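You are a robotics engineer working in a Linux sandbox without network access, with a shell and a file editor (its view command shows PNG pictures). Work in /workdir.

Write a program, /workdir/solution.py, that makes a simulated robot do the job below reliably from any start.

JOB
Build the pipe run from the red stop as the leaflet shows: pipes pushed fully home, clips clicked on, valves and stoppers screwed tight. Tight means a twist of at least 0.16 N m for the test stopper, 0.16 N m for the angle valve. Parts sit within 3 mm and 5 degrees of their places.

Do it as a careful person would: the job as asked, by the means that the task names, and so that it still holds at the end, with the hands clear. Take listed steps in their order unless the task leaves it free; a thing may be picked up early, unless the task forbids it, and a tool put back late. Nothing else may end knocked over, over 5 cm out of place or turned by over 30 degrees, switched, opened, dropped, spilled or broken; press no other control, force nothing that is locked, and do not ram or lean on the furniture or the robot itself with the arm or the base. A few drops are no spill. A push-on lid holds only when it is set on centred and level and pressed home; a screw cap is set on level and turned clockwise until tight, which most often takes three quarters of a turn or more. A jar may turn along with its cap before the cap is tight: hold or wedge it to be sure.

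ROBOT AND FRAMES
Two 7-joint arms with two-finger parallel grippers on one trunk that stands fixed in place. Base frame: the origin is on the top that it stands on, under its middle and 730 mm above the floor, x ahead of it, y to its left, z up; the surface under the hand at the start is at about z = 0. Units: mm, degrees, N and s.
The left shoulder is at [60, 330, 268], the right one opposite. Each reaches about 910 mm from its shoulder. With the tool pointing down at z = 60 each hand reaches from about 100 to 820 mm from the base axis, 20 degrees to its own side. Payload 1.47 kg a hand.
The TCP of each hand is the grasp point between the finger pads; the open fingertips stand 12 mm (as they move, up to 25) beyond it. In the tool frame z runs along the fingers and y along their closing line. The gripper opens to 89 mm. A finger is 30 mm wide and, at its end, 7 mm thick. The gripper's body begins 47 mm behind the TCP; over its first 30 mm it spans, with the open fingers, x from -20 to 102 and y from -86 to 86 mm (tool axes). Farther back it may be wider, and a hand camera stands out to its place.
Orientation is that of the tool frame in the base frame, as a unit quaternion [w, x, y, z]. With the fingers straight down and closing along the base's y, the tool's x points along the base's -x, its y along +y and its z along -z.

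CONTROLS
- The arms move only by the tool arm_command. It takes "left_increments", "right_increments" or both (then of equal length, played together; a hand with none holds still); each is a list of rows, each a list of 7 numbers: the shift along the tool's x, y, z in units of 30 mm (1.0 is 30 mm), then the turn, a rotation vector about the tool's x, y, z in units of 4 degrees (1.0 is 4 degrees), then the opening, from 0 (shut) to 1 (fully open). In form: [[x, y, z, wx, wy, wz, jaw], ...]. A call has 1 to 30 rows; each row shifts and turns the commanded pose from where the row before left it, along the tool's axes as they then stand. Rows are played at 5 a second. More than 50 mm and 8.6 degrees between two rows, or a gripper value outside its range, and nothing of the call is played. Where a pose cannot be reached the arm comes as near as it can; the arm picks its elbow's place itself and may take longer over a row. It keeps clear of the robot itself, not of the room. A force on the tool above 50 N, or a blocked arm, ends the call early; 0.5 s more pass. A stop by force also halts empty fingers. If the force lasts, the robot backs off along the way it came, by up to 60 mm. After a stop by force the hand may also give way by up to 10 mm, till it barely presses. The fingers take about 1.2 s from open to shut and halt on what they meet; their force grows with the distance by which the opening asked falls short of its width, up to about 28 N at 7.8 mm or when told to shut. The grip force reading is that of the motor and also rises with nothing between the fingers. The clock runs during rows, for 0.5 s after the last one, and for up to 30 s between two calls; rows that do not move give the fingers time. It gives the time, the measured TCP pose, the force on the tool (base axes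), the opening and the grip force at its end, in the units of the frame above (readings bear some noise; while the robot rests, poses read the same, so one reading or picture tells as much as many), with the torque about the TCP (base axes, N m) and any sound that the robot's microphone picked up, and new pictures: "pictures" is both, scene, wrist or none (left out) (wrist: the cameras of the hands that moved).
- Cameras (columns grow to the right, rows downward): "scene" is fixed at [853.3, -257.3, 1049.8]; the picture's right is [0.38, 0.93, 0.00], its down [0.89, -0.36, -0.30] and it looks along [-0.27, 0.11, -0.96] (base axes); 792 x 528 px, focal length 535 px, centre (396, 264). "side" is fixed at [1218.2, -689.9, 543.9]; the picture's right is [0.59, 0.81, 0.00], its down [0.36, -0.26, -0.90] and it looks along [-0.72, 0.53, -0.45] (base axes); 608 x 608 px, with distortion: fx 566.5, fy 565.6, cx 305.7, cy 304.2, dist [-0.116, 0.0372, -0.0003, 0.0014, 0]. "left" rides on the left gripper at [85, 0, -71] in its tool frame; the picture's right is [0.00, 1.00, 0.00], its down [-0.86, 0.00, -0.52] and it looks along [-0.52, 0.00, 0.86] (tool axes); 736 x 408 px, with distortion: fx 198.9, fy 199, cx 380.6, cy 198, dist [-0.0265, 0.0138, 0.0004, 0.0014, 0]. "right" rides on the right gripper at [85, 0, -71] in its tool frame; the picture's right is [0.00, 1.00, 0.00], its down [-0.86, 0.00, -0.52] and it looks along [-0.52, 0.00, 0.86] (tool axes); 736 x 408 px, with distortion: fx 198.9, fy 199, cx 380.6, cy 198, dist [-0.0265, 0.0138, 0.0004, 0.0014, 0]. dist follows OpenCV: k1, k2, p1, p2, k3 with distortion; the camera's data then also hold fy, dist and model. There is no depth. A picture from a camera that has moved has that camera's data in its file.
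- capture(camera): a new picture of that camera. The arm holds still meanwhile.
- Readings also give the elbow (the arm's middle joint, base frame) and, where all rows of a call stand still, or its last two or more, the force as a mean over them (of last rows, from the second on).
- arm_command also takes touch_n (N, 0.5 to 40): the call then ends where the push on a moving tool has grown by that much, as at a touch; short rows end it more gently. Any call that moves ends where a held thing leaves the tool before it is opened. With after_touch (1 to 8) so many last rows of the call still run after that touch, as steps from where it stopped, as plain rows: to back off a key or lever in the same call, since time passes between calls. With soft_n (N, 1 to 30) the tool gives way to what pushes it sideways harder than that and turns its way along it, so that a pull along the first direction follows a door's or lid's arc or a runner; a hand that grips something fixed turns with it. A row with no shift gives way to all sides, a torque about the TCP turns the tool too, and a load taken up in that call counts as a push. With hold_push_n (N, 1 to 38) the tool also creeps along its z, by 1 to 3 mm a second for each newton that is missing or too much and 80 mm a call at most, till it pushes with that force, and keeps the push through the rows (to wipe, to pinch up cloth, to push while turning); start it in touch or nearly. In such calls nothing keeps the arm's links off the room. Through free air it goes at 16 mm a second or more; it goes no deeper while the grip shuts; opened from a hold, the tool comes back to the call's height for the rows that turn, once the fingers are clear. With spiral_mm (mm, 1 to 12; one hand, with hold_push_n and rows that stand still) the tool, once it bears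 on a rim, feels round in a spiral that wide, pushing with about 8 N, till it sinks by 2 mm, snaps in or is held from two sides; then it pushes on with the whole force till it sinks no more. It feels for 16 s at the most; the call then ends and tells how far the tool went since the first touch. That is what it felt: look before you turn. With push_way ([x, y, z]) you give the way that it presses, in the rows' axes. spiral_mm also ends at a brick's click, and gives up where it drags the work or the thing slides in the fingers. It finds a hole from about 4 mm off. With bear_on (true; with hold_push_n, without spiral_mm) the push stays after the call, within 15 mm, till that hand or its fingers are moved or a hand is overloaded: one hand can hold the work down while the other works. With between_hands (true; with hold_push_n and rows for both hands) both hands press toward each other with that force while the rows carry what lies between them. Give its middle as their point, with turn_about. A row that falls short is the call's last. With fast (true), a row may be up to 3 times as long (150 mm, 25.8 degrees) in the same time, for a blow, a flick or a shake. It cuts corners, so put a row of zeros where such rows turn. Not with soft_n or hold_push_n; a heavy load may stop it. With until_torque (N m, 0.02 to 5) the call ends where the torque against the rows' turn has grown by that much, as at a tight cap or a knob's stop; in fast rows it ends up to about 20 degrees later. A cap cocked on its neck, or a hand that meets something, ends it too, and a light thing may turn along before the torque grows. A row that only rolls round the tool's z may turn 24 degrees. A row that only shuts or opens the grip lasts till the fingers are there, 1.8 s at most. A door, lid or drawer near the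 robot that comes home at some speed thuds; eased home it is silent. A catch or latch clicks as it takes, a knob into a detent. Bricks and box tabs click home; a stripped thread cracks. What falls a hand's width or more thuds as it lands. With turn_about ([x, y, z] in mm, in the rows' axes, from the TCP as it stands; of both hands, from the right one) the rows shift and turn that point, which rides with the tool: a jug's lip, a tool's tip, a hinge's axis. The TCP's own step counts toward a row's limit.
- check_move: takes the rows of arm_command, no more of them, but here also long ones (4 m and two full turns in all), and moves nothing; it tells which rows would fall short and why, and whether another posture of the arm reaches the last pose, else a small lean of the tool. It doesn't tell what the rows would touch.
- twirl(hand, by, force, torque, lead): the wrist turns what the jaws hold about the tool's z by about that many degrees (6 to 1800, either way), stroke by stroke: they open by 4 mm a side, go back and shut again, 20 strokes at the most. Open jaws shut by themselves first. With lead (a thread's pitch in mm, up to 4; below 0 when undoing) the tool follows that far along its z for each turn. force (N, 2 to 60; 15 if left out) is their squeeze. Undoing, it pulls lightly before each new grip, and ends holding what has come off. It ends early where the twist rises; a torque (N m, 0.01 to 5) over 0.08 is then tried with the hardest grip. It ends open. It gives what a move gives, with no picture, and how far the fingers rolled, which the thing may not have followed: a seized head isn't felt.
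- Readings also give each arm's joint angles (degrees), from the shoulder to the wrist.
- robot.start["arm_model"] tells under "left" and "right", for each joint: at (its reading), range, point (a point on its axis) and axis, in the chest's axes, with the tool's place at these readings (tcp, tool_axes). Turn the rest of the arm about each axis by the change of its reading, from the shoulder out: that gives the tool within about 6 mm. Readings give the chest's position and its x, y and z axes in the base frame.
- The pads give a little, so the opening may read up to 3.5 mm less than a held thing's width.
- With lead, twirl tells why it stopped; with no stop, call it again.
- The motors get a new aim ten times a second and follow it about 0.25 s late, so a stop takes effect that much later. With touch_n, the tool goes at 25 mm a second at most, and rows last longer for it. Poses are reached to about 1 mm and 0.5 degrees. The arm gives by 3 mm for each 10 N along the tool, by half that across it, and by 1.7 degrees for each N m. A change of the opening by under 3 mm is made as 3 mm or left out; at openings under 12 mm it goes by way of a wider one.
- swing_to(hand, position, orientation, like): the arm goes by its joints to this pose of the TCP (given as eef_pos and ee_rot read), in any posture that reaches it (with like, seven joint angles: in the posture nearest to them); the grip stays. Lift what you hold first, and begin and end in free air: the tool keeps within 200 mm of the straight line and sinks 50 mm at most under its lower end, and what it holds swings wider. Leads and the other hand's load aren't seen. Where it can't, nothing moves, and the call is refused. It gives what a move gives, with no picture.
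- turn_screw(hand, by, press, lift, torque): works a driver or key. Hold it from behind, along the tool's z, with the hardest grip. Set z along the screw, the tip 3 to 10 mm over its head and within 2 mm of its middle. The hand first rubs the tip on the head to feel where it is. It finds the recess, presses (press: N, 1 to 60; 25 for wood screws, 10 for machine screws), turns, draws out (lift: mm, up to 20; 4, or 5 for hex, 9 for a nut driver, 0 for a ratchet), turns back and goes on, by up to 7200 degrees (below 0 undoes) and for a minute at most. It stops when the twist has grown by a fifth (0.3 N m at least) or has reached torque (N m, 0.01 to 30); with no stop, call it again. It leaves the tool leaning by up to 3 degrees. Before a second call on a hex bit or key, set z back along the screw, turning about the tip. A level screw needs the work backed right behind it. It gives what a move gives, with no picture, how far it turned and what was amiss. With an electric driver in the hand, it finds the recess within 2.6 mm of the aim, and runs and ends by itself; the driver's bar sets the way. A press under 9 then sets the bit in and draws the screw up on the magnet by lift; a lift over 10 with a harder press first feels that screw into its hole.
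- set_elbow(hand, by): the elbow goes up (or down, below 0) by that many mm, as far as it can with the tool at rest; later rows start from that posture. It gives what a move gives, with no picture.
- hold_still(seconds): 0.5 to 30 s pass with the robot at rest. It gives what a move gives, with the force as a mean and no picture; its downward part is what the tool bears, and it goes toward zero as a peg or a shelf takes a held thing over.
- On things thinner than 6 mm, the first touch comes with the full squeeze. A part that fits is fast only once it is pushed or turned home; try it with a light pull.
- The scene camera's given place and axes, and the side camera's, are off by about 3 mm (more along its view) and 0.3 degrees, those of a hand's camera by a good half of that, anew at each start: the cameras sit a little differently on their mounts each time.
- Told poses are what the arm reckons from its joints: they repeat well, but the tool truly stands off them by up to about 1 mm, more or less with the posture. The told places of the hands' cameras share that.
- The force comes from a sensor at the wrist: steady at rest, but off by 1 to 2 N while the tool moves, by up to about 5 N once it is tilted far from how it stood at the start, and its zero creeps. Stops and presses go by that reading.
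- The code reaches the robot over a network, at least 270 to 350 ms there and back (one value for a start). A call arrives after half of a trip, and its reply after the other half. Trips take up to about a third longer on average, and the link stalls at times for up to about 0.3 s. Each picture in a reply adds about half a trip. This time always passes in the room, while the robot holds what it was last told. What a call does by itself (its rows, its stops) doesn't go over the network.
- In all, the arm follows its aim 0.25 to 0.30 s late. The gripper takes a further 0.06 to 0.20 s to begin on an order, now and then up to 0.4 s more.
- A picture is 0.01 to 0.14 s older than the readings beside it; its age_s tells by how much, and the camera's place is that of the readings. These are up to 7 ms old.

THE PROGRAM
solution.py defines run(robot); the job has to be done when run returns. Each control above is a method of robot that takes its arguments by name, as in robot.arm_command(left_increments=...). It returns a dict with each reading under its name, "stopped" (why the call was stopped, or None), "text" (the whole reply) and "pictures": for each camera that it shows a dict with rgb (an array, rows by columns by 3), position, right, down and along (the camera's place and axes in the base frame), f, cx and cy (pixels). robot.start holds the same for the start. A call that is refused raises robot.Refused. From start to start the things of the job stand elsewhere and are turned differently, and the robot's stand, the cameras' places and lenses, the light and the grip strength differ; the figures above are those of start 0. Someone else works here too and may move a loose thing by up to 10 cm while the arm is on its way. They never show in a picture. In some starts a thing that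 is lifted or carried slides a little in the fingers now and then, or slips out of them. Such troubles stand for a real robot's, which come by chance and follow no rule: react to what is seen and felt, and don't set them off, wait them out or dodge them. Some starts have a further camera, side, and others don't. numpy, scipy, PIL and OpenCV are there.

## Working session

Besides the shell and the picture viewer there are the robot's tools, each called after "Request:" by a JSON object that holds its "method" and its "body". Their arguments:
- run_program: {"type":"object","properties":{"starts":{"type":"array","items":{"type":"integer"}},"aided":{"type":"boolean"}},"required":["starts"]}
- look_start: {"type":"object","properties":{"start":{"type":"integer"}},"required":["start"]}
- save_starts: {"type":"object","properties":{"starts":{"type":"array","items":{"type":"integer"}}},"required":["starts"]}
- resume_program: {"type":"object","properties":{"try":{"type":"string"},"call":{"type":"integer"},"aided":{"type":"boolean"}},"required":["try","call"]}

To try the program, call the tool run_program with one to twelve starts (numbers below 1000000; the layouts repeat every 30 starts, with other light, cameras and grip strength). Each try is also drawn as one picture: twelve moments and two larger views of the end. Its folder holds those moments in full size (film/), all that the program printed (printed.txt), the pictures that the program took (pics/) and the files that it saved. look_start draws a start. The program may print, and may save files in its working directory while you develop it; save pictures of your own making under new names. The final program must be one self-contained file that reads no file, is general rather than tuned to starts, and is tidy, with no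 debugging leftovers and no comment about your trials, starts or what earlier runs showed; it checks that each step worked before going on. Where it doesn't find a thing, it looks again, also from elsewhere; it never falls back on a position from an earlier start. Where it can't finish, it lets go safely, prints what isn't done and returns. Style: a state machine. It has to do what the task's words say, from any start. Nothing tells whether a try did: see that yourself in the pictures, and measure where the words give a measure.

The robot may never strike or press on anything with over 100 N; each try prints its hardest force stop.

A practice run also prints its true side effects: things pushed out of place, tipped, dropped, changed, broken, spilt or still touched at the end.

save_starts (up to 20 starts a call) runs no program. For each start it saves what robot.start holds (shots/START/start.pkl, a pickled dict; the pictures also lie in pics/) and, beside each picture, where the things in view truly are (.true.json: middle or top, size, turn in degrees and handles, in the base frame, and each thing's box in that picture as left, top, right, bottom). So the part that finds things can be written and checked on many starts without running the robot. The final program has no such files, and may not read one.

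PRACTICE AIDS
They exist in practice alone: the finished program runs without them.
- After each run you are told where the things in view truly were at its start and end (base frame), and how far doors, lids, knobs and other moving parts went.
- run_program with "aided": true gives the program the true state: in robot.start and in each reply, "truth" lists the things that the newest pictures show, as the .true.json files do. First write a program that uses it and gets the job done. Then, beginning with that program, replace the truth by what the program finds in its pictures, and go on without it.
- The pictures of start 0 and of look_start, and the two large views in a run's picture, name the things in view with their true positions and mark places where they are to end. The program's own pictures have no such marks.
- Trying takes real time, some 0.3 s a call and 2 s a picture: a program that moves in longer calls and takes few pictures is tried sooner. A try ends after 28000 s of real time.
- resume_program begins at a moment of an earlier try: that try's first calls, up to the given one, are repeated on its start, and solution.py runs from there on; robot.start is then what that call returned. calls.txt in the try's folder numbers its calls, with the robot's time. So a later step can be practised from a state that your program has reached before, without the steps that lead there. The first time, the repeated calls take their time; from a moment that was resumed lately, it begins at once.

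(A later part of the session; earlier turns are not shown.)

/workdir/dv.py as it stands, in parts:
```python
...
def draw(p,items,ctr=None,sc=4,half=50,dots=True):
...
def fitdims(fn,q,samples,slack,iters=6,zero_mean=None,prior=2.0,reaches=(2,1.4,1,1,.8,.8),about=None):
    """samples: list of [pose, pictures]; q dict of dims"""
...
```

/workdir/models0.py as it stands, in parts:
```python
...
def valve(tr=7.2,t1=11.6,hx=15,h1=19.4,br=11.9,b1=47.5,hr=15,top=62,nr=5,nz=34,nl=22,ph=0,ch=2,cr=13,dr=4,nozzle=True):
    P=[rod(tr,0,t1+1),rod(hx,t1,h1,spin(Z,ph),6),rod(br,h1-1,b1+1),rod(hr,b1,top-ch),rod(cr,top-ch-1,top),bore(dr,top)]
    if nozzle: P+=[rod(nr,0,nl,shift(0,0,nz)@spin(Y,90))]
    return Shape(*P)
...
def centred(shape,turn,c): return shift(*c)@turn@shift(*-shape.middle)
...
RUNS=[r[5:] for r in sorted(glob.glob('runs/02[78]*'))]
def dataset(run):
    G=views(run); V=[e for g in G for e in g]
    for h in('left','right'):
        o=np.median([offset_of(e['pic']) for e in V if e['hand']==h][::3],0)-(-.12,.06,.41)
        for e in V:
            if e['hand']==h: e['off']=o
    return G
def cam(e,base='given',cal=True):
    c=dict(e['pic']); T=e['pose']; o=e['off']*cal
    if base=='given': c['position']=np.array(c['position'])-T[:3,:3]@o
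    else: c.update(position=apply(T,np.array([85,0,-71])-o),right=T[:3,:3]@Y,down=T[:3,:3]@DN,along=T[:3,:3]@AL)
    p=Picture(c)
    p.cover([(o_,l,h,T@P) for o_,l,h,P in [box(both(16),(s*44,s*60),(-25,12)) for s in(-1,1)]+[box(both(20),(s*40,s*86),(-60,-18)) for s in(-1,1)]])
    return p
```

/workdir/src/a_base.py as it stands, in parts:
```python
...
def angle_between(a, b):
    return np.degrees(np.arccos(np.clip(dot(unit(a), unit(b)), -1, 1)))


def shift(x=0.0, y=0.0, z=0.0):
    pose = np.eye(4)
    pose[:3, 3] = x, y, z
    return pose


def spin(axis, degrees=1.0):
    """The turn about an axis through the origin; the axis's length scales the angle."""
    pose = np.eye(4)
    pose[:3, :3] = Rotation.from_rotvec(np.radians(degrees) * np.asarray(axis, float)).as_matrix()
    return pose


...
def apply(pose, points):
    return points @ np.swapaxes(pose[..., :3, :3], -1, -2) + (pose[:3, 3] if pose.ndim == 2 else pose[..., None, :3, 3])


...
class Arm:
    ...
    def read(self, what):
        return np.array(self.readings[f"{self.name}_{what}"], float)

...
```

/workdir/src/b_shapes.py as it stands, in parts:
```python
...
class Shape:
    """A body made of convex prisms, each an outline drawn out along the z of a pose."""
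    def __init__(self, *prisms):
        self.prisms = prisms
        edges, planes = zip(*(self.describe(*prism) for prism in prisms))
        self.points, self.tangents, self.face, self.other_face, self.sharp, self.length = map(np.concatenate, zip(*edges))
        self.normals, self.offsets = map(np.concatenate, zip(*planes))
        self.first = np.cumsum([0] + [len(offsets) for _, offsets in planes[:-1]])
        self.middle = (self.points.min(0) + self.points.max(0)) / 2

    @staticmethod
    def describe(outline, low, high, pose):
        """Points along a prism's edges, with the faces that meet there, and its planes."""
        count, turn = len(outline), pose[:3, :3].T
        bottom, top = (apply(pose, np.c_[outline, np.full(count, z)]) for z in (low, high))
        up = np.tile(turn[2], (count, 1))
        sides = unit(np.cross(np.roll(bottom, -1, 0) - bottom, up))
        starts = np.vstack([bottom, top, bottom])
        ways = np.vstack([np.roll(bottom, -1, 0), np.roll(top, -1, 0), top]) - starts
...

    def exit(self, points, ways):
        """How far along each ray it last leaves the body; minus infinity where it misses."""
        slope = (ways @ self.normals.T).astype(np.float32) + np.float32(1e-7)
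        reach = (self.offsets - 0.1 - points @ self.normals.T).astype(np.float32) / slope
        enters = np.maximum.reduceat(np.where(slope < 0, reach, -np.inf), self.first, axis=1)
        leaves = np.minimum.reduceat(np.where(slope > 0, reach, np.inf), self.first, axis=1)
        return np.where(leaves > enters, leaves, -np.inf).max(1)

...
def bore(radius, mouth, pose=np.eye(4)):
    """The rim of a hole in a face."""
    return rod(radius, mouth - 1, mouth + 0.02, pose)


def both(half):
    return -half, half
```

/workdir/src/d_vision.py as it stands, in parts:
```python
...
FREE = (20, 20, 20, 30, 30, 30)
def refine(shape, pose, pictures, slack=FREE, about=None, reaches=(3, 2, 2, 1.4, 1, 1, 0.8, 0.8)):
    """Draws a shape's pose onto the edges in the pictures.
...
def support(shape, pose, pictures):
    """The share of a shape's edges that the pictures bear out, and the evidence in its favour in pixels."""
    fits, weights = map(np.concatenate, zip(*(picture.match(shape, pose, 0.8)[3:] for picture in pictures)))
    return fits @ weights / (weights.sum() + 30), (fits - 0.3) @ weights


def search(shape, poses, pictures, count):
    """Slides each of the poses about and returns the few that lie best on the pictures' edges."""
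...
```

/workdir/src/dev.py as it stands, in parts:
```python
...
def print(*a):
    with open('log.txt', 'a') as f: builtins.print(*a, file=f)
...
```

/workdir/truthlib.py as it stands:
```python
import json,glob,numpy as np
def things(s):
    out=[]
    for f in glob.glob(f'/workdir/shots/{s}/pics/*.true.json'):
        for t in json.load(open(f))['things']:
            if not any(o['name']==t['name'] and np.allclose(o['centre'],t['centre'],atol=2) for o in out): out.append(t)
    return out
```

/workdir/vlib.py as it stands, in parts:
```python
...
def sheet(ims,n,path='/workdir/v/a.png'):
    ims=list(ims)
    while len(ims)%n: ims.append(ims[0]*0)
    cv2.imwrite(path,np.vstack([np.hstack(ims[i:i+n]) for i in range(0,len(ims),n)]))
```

View /workdir/v/a.png

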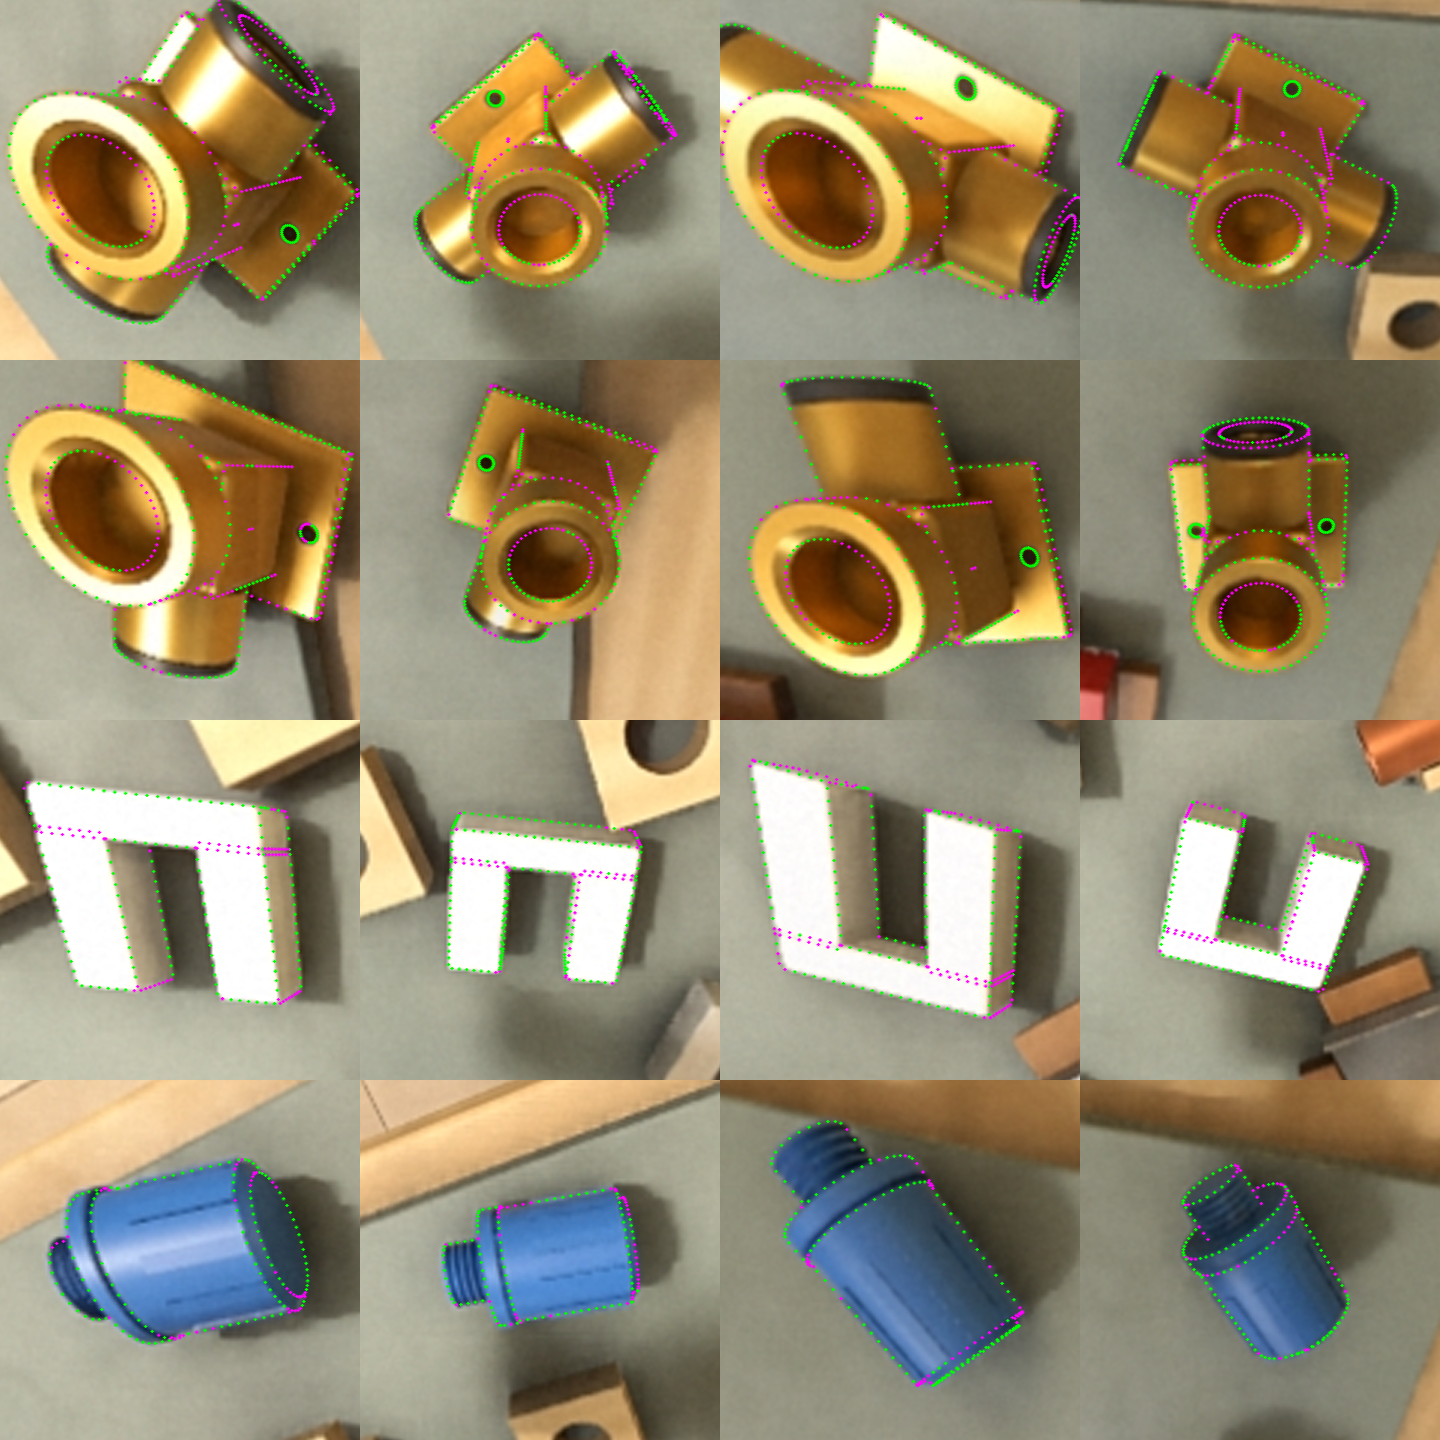

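```bash
cd /workdir && python3 - <<'E'
s=open('src/b_shapes.py').read()
old=s[s.index("        self.prisms = prisms"):s.index("    @staticmethod")]
new='''        self.prisms = prisms
        edges, planes = zip(*(self.describe(*prism) for prism in prisms))
        edges = list(map(np.concatenate, zip(*edges)))
        self.normals, self.offsets = map(np.concatenate, zip(*planes))
        self.first = np.cumsum([0] + [len(offsets) for _, offsets in planes[:-1]])
        bare = (self.outside(edges[0]) < 0.01).sum(1) == 1
        self.points, self.tangents, self.face, self.other_face, self.sharp, self.length = (e[bare] for e in edges)
        self.middle = (self.points.min(0) + self.points.max(0)) / 2

'''
s=s.replace(old,new)
s=s.replace('''    def exit(self''','''    def outside(self, points):
        """About how far each point lies outside each prism."""
        return np.maximum.reduceat(points @ self.normals.T - self.offsets, self.first, axis=1)

    def exit(self''')
open('src/b_shapes.py','w').write(s)
E
cat > /tmp/s5.py <<'E'
import sys,time; sys.path.insert(0,'/workdir')
from models0 import *
import pickle,inspect
np.set_printoptions(suppress=True,linewidth=200)
O=pickle.load(open('/tmp/fits.pkl','rb'))
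def defaults(f,skip=()): return {k:v.default for k,v in inspect.signature(f).parameters.items() if v.default is not inspect._empty and k not in skip}
ims=[]; V=valve(); S=[]
for o in O:
    if o['kind']!='valve': continue
    pics=[cam(e,'told') for e in o['g']]; B=valve(nozzle=False)
    poses=[centred(V,spin(Z,a)@spin(Y,p)@spin(Z,r),o['truth']['centre']) for a in range(0,360,15) for p in (70,90,110) for r in (80,130,180,230,280)]
    t0=time.time(); C=search(V,poses,pics,6)
    R=[refine(V,p,pics) for p in C]; sc=[support(V,p,pics) for p in R]; b=int(np.argmax([s[1] for s in sc])); P=R[b]
    R2=[refine(V,P@spin(Z,r),pics) for r in range(0,360,20)]; s2=[support(V,p,pics) for p in R2]; P=R2[int(np.argmax([s[1] for s in s2]))]
    print(o['run'],o['truth']['tilt'],'%.0f'%angle_between(P[:3,2],Z),np.round(apply(P,V.middle)-o['truth']['centre'],1),'noz %.0f'%angle_between(P[:3,0],Z),b,' '.join('%.2f'%s[0] for s in sc),'->%.2f'%max(s[0] for s in s2),'%.1f'%(time.time()-t0))
    S.append([P,pics]); ims.append(draw(pics[1],[(V,P)],sc=4,half=48))
pickle.dump([s[0] for s in S],open('/tmp/valves.pkl','wb'))
sheet(ims,4)
E
time python3 /tmp/s5.py
```

```text
027_start2 97 95 [ 2.4 -0.2 -2.1] noz 167 0 0.30 0.29 0.28 0.24 0.27 0.23 ->0.32 2.0
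027_start2 87 89 [-1.6 -1.3 -3. ] noz 173 0 0.28 0.18 0.19 0.27 0.17 0.19 ->0.29 2.0
027_start22 105 104 [ 3.1 -3.  -1. ] noz 163 2 0.26 0.28 0.28 0.22 0.19 0.15 ->0.33 1.9
027_start22 87 87 [ 0.1 -2.  -1.7] noz 171 0 0.28 0.18 0.19 0.19 0.27 0.26 ->0.31 1.8
028_start13 87 86 [-3.5 -3.8 -0.9] noz 126 0 0.24 0.21 0.18 0.18 0.19 0.17 ->0.25 2.1
028_start13 87 86 [ 1.4 -2.2 -2.2] noz 171 0 0.25 0.23 0.23 0.18 0.18 0.16 ->0.26 1.8
028_start14 79 79 [ 1.1 -0.7  0.4] noz 113 3 0.27 0.22 0.24 0.31 0.18 0.25 ->0.31 1.8
028_start14 86 85 [-1.  -2.1 -0.4] noz 5 2 0.21 0.15 0.25 0.22 0.15 0.13 ->0.28 1.9
028_start24 87 87 [ 2.3 -2.8 -1.6] noz 173 2 0.22 0.23 0.23 0.18 0.19 0.16 ->0.24 1.9
028_start24 87 86 [ 2.7 -1.8 -1.8] noz 172 1 0.26 0.26 0.22 0.21 0.14 0.20 ->0.29 2.0
028_start26 107 104 [ 0.3 -1.2  0.6] noz 157 4 0.25 0.24 0.25 0.25 0.26 0.19 ->0.29 1.8
028_start26 87 86 [ 2.7 -0.1 -2.8] noz 172 0 0.27 0.26 0.27 0.17 0.20 0.20 ->0.28 1.9
028_start29 68 67 [-0.3  1.1 -1.4] noz 61 0 0.28 0.26 0.25 0.12 0.16 0.17 ->0.28 1.8
028_start29 87 87 [ 0.  -2.7 -2. ] noz 173 3 0.23 0.25 0.26 0.27 0.24 0.18 ->0.31 1.9
028_start5 66 66 [-2.6 -0.5 -3.6] noz 154 0 0.28 0.25 0.24 0.19 0.22 0.21 ->0.28 1.9
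028_start5 87 87 [-1.7 -2.6 -2.2] noz 172 5 0.21 0.18 0.17 0.18 0.18 0.21 ->0.28 2.0
real	0m33.614s
user	0m34.758s
sys	0m0.337s
```

View /workdir/v/a.png

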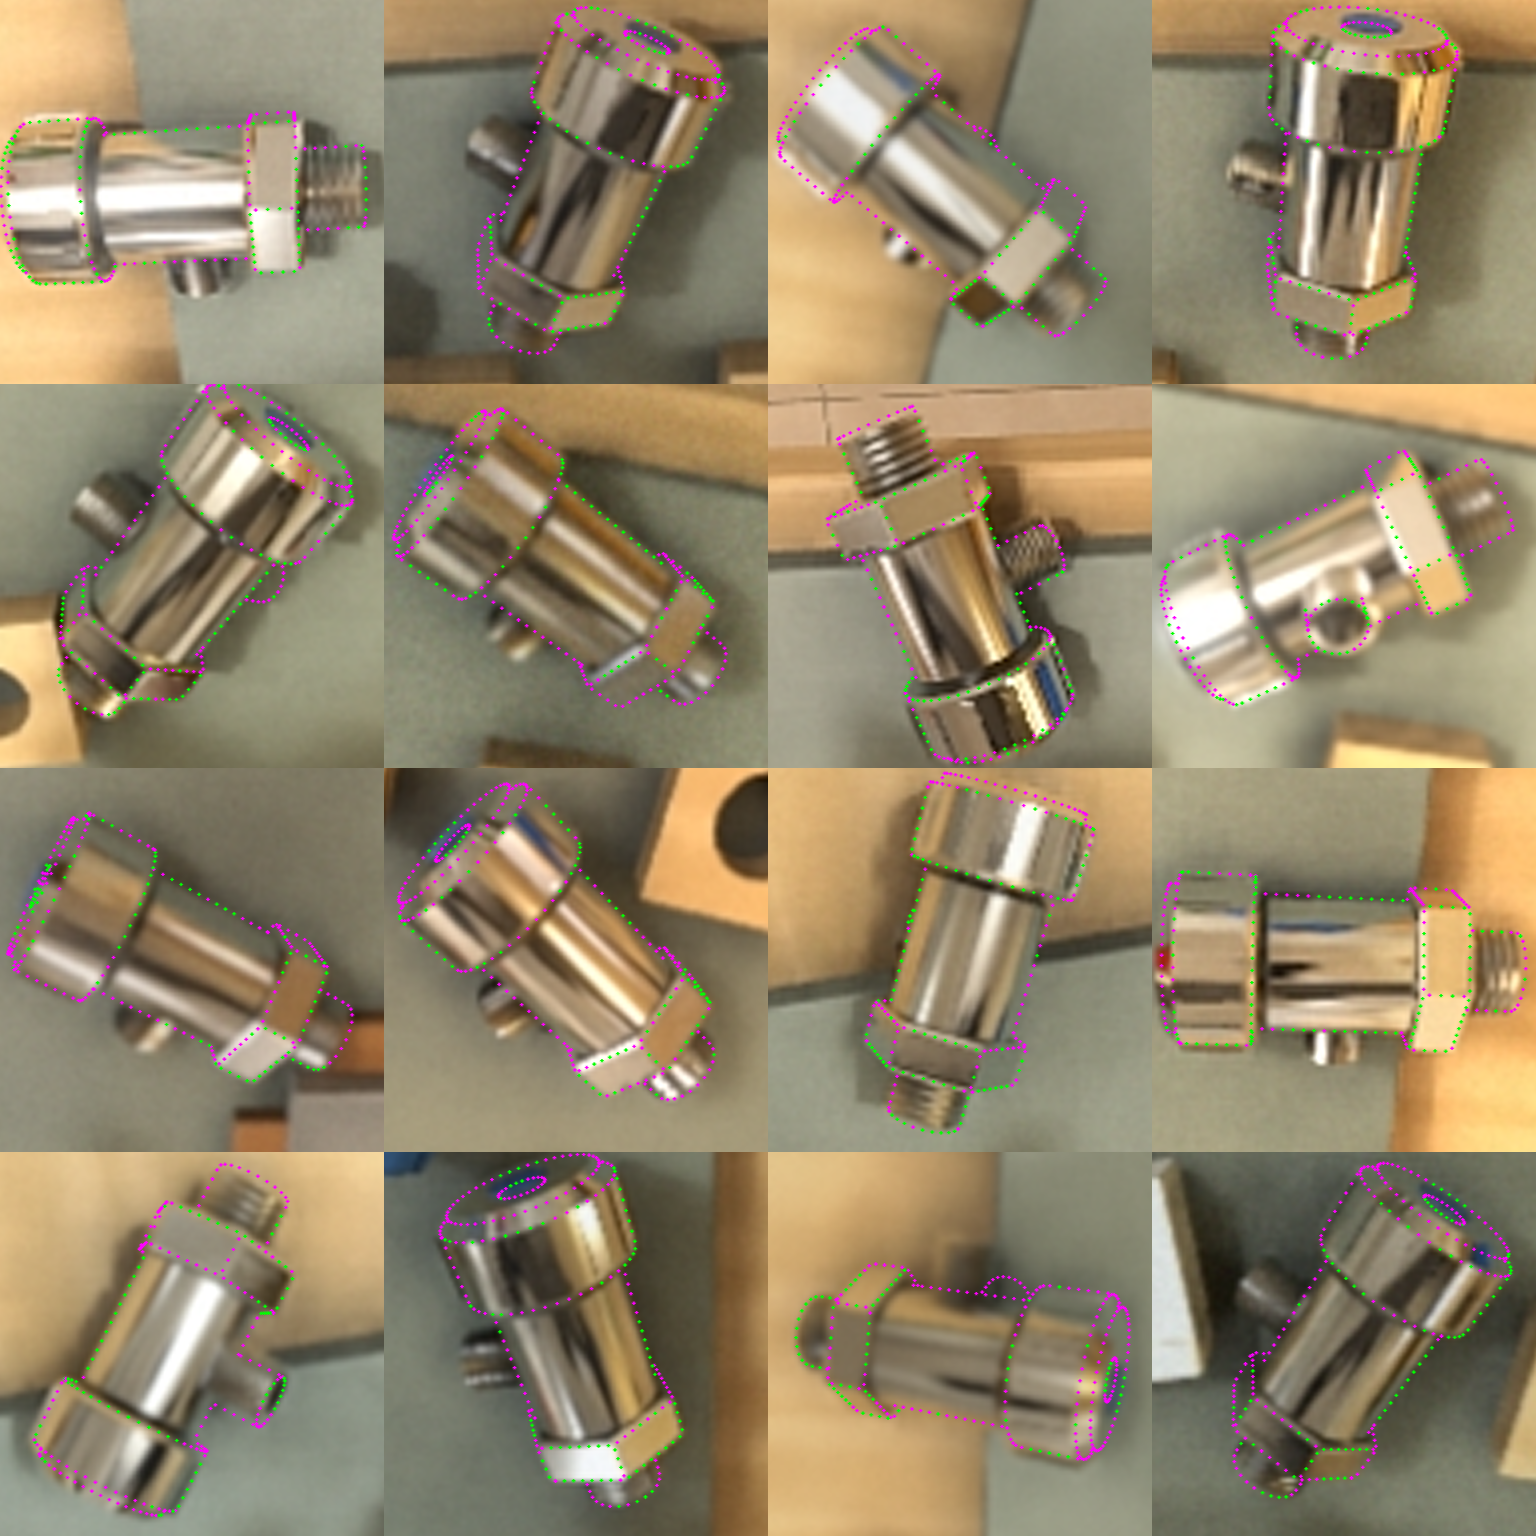

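```bash
cd /workdir && sed -i 's/(fits - 0.3) @ weights/(fits - 0.16) @ weights/' src/d_vision.py && cat > /tmp/s6.py <<'E'
import sys,time; sys.path.insert(0,'/workdir')
from models0 import *
import pickle,inspect
np.set_printoptions(suppress=True,linewidth=200)
O=pickle.load(open('/tmp/fits.pkl','rb')); PV=pickle.load(open('/tmp/valves.pkl','rb'))
def defaults(f,skip=()): return {k:v.default for k,v in inspect.signature(f).parameters.items() if v.default is not inspect._empty and k not in skip}
S=[[P,[cam(e,'told') for e in o['g']],o] for P,o in zip(PV,[o for o in O if o['kind']=='valve'])]
q=defaults(valve,('nozzle','ph'))
for it in range(2):
    V=valve(**q)
    for s in S:
        R2=[refine(V,s[0]@spin(Z,r),s[1]) for r in range(0,360,30)]; s2=[support(V,p,s[1])[1] for p in R2]; s[0]=R2[int(np.argmax(s2))]
        if it: print(s[2]['truth']['tilt'],'%.0f'%angle_between(s[0][:3,2],Z),np.round(apply(s[0],np.array([3.5,0,31]))-s[2]['truth']['centre'],1),'noz %.0f'%angle_between(s[0][:3,0],Z),np.round(sorted(s2)[::-1][:6]))
    q=fitdims(valve,q,S,FREE)
V=valve(**q); pickle.dump([s[0] for s in S],open('/tmp/valves2.pkl','wb'))
sheet([draw(s[1][0],[(V,s[0])],sc=3,half=64) for s in S[:12]],4)
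for k,fn,q in (('tee',tee,dict(defaults(fitting,('top','col')),br=9.4)),('clip',clip,defaults(clip))):
    S=[[o['pose'],[cam(e,'told') for e in o['g']]] for o in O if o['kind']==k and o['truth']['tilt'] in(0,90,92)][:12]
    for s in S: s[0]=refine(fn(**q),s[0],s[1])
    q=fitdims(fn,q,S,FREE)
E
time python3 /tmp/s6.py
```

```text
{'tr': 7.64, 't1': 10.18, 'hx': 14.48, 'h1': 18.22, 'br': 11.37, 'b1': 46.06, 'hr': 14.97, 'top': 61.75, 'nr': 4.62, 'nz': 32.26, 'nl': 22.13, 'ch': 2.86, 'cr': 11.72, 'dr': 5.93} sd [0.11 0.13 0.07 0.14 0.05 0.14 0.06 0.13 0.14 0.21 0.25 0.11 0.2  0.35] support 0.338
97 97 [-0.2  0.9  0.9] noz 108 [359. 333. 315. 311. 302. 294.]
87 88 [-0.4 -2.4 -2.3] noz 173 [351. 351. 342. 331. 329. 309.]
105 104 [ 0.5 -0.1  0.2] noz 127 [341. 329. 320. 319. 301. 280.]
87 87 [ 1.  -2.5 -1.6] noz 173 [328. 325. 317. 314. 298. 280.]
87 88 [ 0.8 -0.1  0.6] noz 113 [323. 309. 304. 281. 279. 277.]
87 87 [ 2.1 -1.7 -2.5] noz 172 [247. 238. 230. 224. 214. 187.]
79 79 [-0.1 -1.1  1. ] noz 112 [398. 379. 370. 356. 352. 346.]
86 86 [-1.4 -0.9  0. ] noz 4 [296. 271. 261. 240. 236. 220.]
87 86 [ 0.2 -0.5  0.7] noz 113 [223. 209. 208. 191. 187. 164.]
87 87 [ 3.4 -1.3 -1.7] noz 173 [388. 385. 369. 358. 356. 326.]
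107 106 [ 0.3 -0.4 -0.4] noz 154 [274. 267. 250. 241. 241. 238.]
87 87 [-0.1  0.8 -0.3] noz 113 [417. 414. 398. 389. 377. 366.]
68 67 [-1.4  0.5 -0.5] noz 62 [355. 329. 324. 300. 297. 266.]
87 87 [ 1.1 -2.4 -1.7] noz 172 [374. 373. 369. 345. 338. 336.]
66 66 [ 0.1 -0.5  0. ] noz 107 [298. 281. 277. 263. 256. 239.]
87 88 [ 0.1 -0.4  0.4] noz 112 [311. 296. 279. 263. 255. 248.]
{'tr': 7.66, 't1': 10.16, 'hx': 14.49, 'h1': 18.23, 'br': 11.29, 'b1': 46.04, 'hr': 14.85, 'top': 61.82, 'nr': 4.56, 'nz': 32.01, 'nl': 22.17, 'ch': 2.89, 'cr': 11.78, 'dr': 6.07} sd [0.11 0.13 0.07 0.14 0.05 0.14 0.06 0.13 0.13 0.2  0.23 0.11 0.2  0.37] support 0.340
{'px': 17.74, 'py': 21.62, 'pz': 3.51, 'bw': 11.26, 'bz': 32.13, 'rr': 13.29, 'br': 10.07, 'sr': 11.28, 'sz': 19.68, 'sl': 29.94, 'hy': 17.02, 'hr': 1.91} sd [0.06 0.04 0.15 0.08 0.25 0.03 0.04 0.05 0.11 0.04 0.13 0.09] support 0.515
{'w': 7.18, 'b': 21.51, 'h': 35.75, 's': 8.49, 'k': 28.04} sd [0.08 0.03 0.07 0.04 0.09] support 0.739
real	0m23.139s
user	0m26.234s
sys	0m0.577s
```

View /workdir/v/a.png

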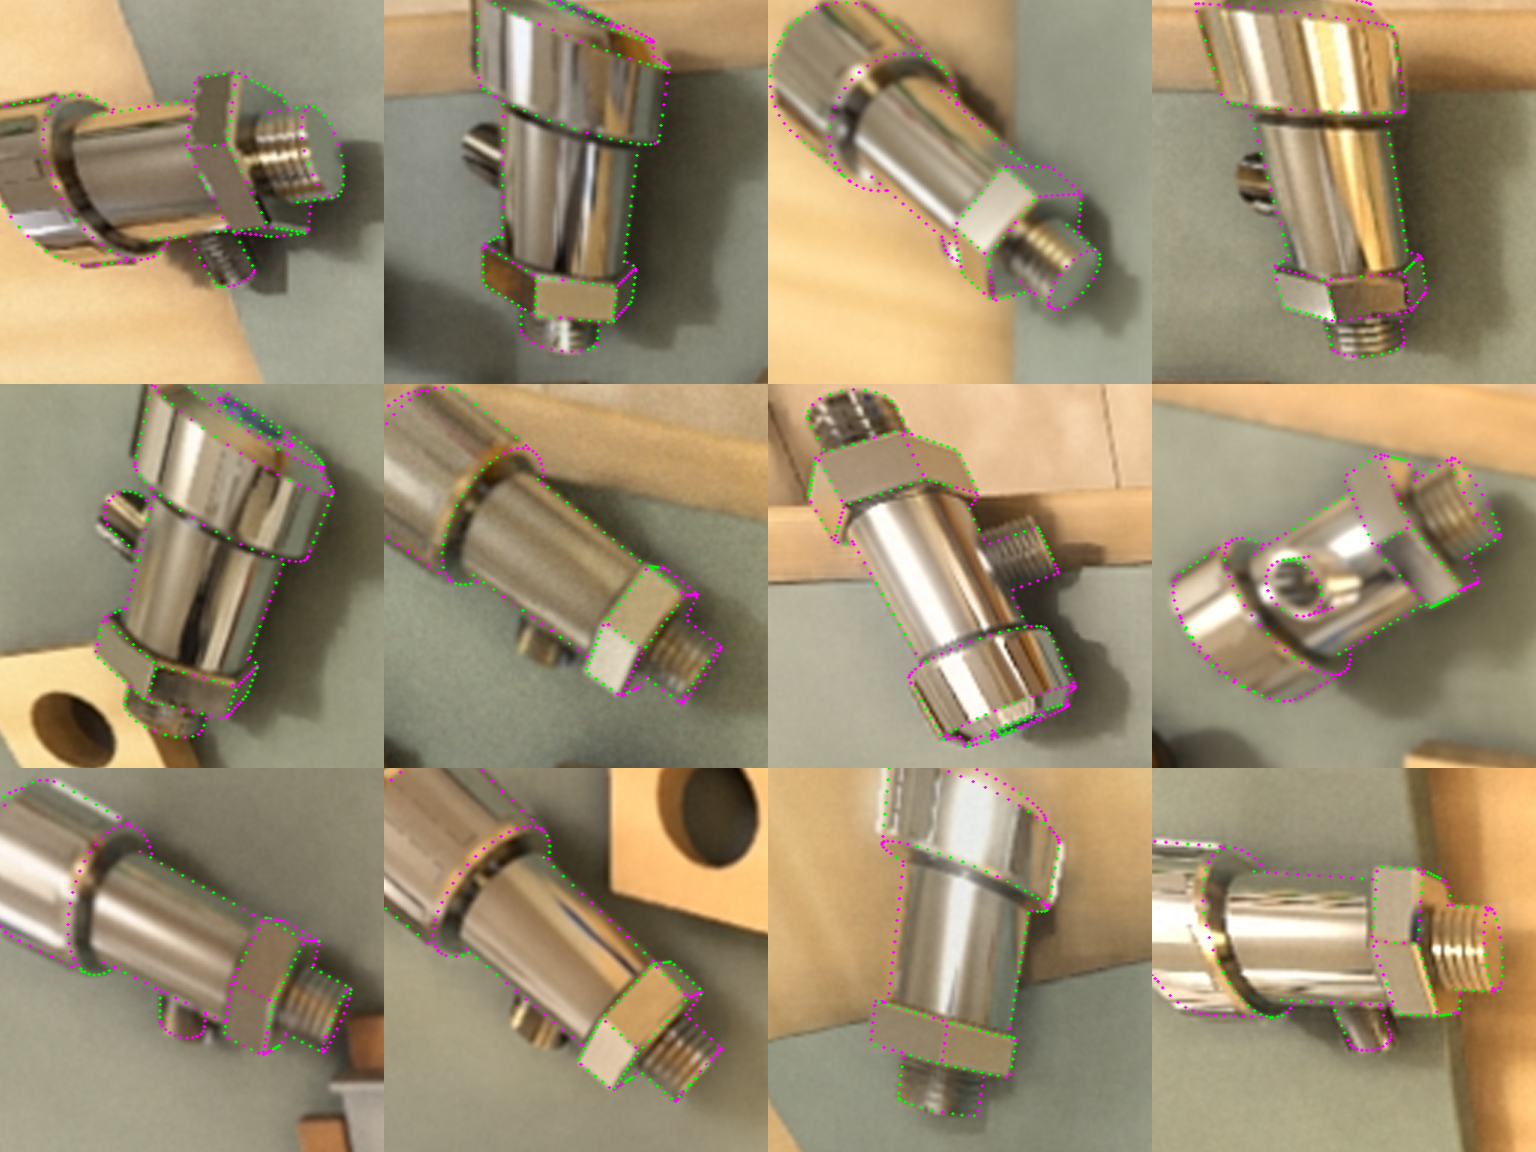

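```bash
cd /workdir && cat > /tmp/s7.py <<'E'
import sys,time; sys.path.insert(0,'/workdir')
from models0 import *
G=dataset('028_start5'); ims=[]
for g in G:
    t=g[0]['target']
    if t['name'] in('rail','pipe'):
        for e in (g[0],g[1]): ims.append(cv2.resize(e['pic']['rgb'][:,:,::-1],None,fx=1.15,fy=1.15,interpolation=cv2.INTER_CUBIC))
sheet(ims,2)
E
python3 /tmp/s7.py
```

```text
(no output)
```

View /workdir/v/a.png

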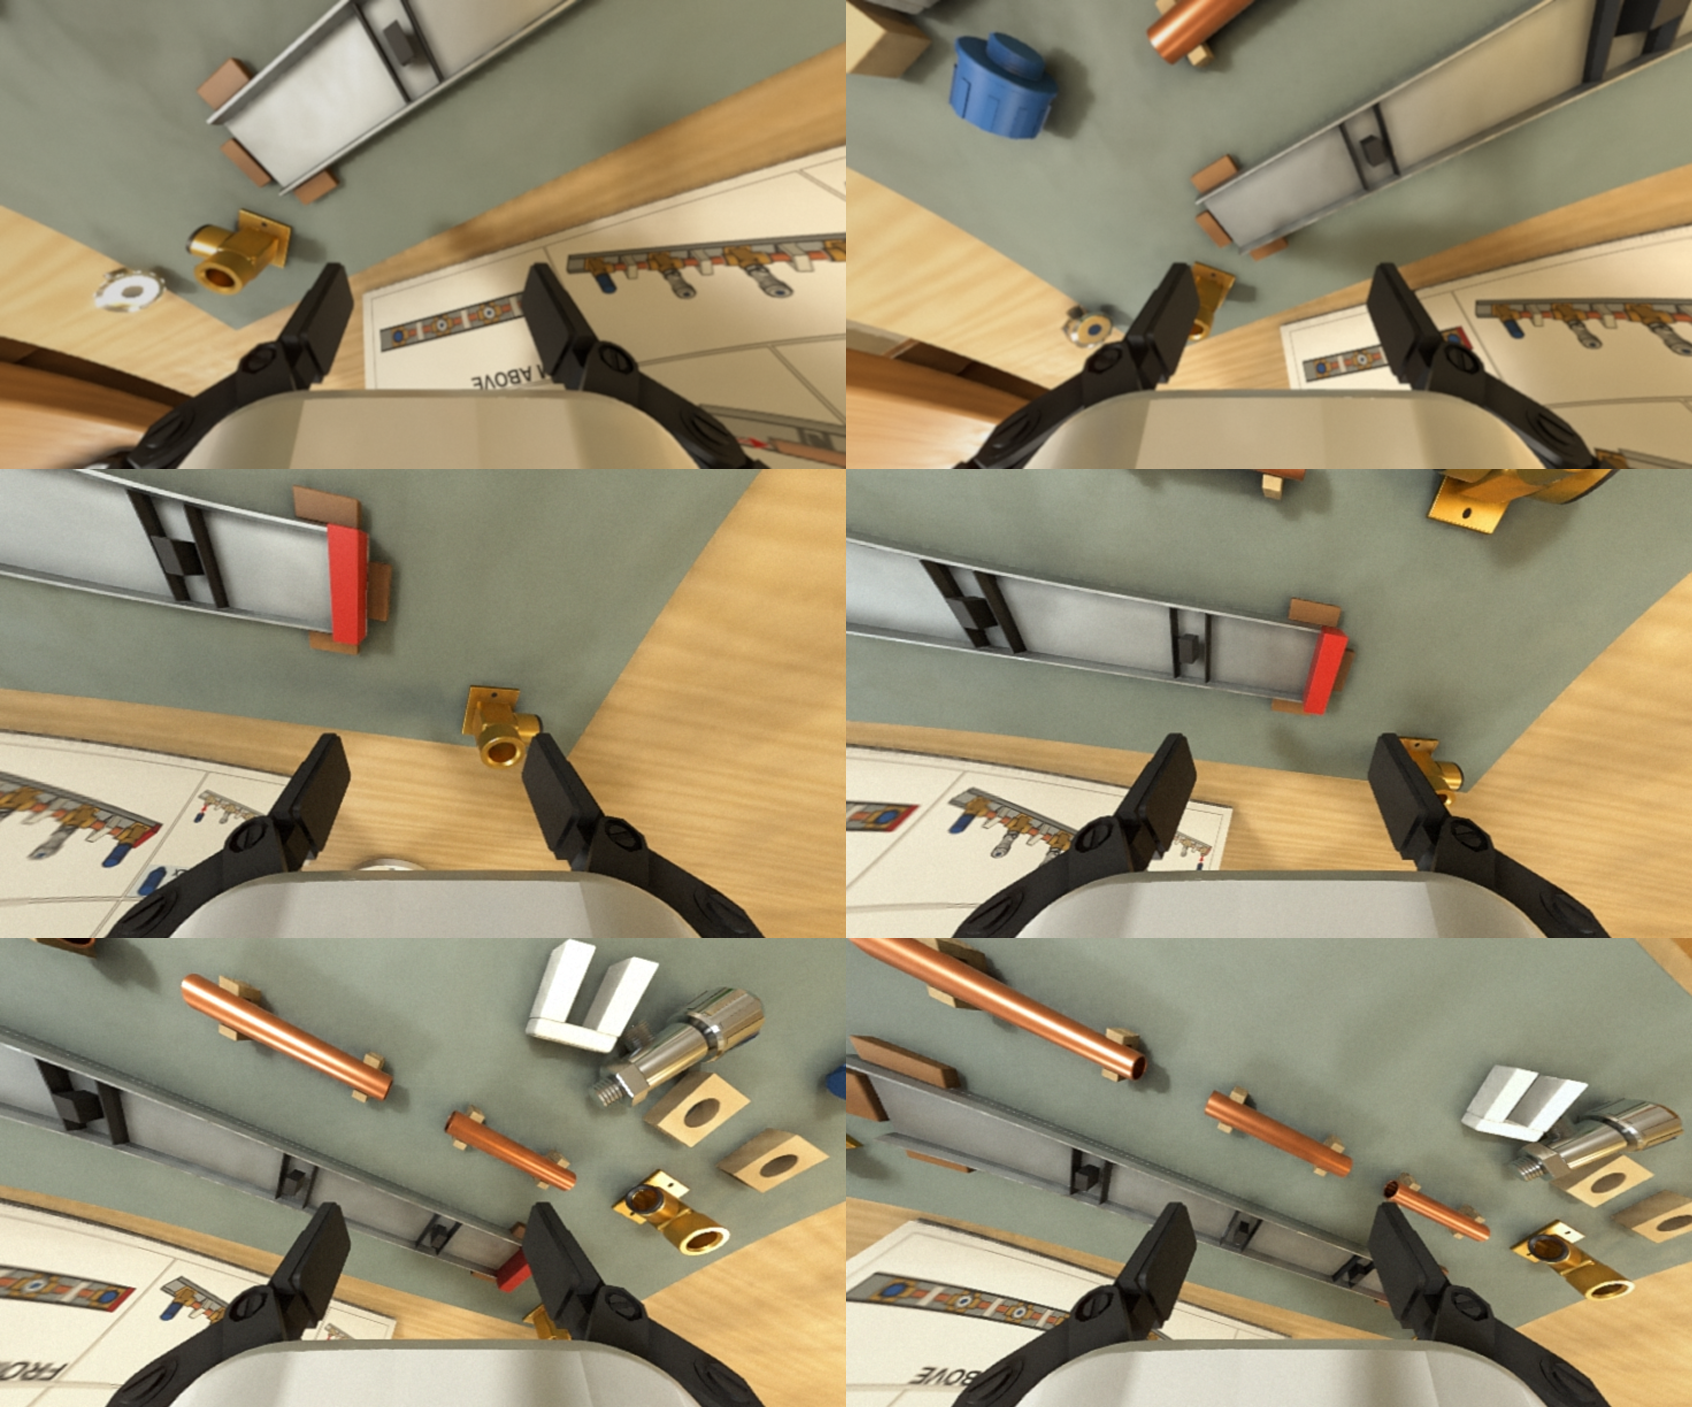

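```bash
cd /workdir && cat > /tmp/s8.py <<'E'
import sys,time; sys.path.insert(0,'/workdir')
from models0 import *
from truthlib import things
import pickle,inspect
np.set_printoptions(suppress=True,linewidth=200)
def defaults(f,skip=()): return {k:v.default for k,v in inspect.signature(f).parameters.items() if v.default is not inspect._empty and k not in skip}
def rail(s0=-222,s1=-208,sw=27,sz=34,end=222,wi=24,wo=26,wz=26,fi=22.5,seat=-130,pitch=119.2,r0=8.5,r1=11,rz=21,dx=4,dy=7,dz=28.5):
    P=[box((s0,s1),both(sw),(12,sz)),box((s0+1,end),both(fi),(12,16))]
    for e in(-1,1):
        P+=[box((s0+1,end),(e*wi,e*wo),(wz-3,wz)),box((s0+1,end),(e*fi,e*(fi+2)),(12,wz-2))]
        for k in range(3): P+=[box((seat+k*pitch+e*r0,seat+k*pitch+e*r1),both(fi+1),(15,rz))]
    for k in range(3): P+=[box((seat+k*pitch-dx,seat+k*pitch+dx),both(dy),(15,dz))]
    return Shape(*P)
def rest(b1=225,b2=300,by=-100,bh=17,bz=24,hr=8.7,pp=135,py=-25,cx=32,ch=4,ci=8,co=13,cz=28,kx0=197,kx1=222,ki=26,ko=38,kz=22,ex0=223,ex1=235,ey=13,ez=20,bx=400,bw=180):
    P=[box(both(bx),both(bw),(0,12))]
    for e in(-1,1):
        for b in(b1,b2): P+=[box((e*b-bh,e*b+bh),(by-bh,by+bh),(12.1,bz)),bore(hr,bz,shift(e*b,by))]
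        P+=[box((e*ex0,e*ex1),(70-ey,70+ey),(12.1,ez))]
        for f in(-1,1):
            P+=[box((e*kx0,e*kx1),(70+f*ki,70+f*ko),(12.1,kz))]
            for k in(-1,0,1): P+=[box((k*pp+e*cx-ch,k*pp+e*cx+ch),(py+f*ci,py+f*co),(12.1,cz))]
    return Shape(*P)
if __name__=='__main__':
    SR=[];SB=[]
    for run in RUNS[:6]:
        y0=[t for t in things(int(run.split('t')[-1])) if 'board' in t['name']][0]['centre'][1]
        for g in dataset(run):
            t=g[0]['target']; pics=[cam(e,'told') for e in g[:2]]
            if t['name'] in('rail','pipe'): SR.append([shift(465,y0,0)@spin(Z,90),pics]); SB.append([shift(535,y0,0)@spin(Z,90),pics])
            elif np.hypot(t['centre'][0]-635,abs(t['centre'][1]-y0)-260)<75 and len(SB)<40: SB.append([shift(535,y0,0)@spin(Z,90),pics])
    sl=(.7,.7,.5,.15,.15,.15)
    q=fitdims(rail,defaults(rail),SR,sl,iters=8,zero_mean=100,reaches=(3,2,2,1.4,1,1,.8)); R=rail(**q)
    q=fitdims(rest,defaults(rest),SB,sl,iters=8,zero_mean=100,reaches=(4,3,2,1.4,1,1,.8)); B=rest(**q)
    ims=[draw(SR[k][1][0],[(R,SR[k][0])],apply(SR[k][0],np.array([x,0,20])),sc=3,half=130) for k,x in((0,170),(1,-170))]
    ims+=[draw(SR[1][1][0],[(B,SR[1][0]@shift(0,-70,0))],apply(SR[1][0],np.array([-190,0,20])),sc=3,half=130),draw(SR[2][1][0],[(B,SR[2][0]@shift(0,-70,0))],apply(SR[2][0],np.array([-70,-120,20])),sc=3,half=130)]
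    sheet(ims,2)
E
time python3 /tmp/s8.py
```

```text
Traceback (most recent call last):
  File "/tmp/s8.py", line 26, in <module>
    y0=[t for t in things(int(run.split('t')[-1])) if 'board' in t['name']][0]['centre'][1]
       ~~~~~~~~~~~~~~~~~~~~~~~~~~~~~~~~~~~~~~~~~~~~~~~~~~~~~~~~~~~~~~~~~~~~^^^
IndexError: list index out of range

real	0m0.460s
user	0m0.613s
sys	0m0.039s
```

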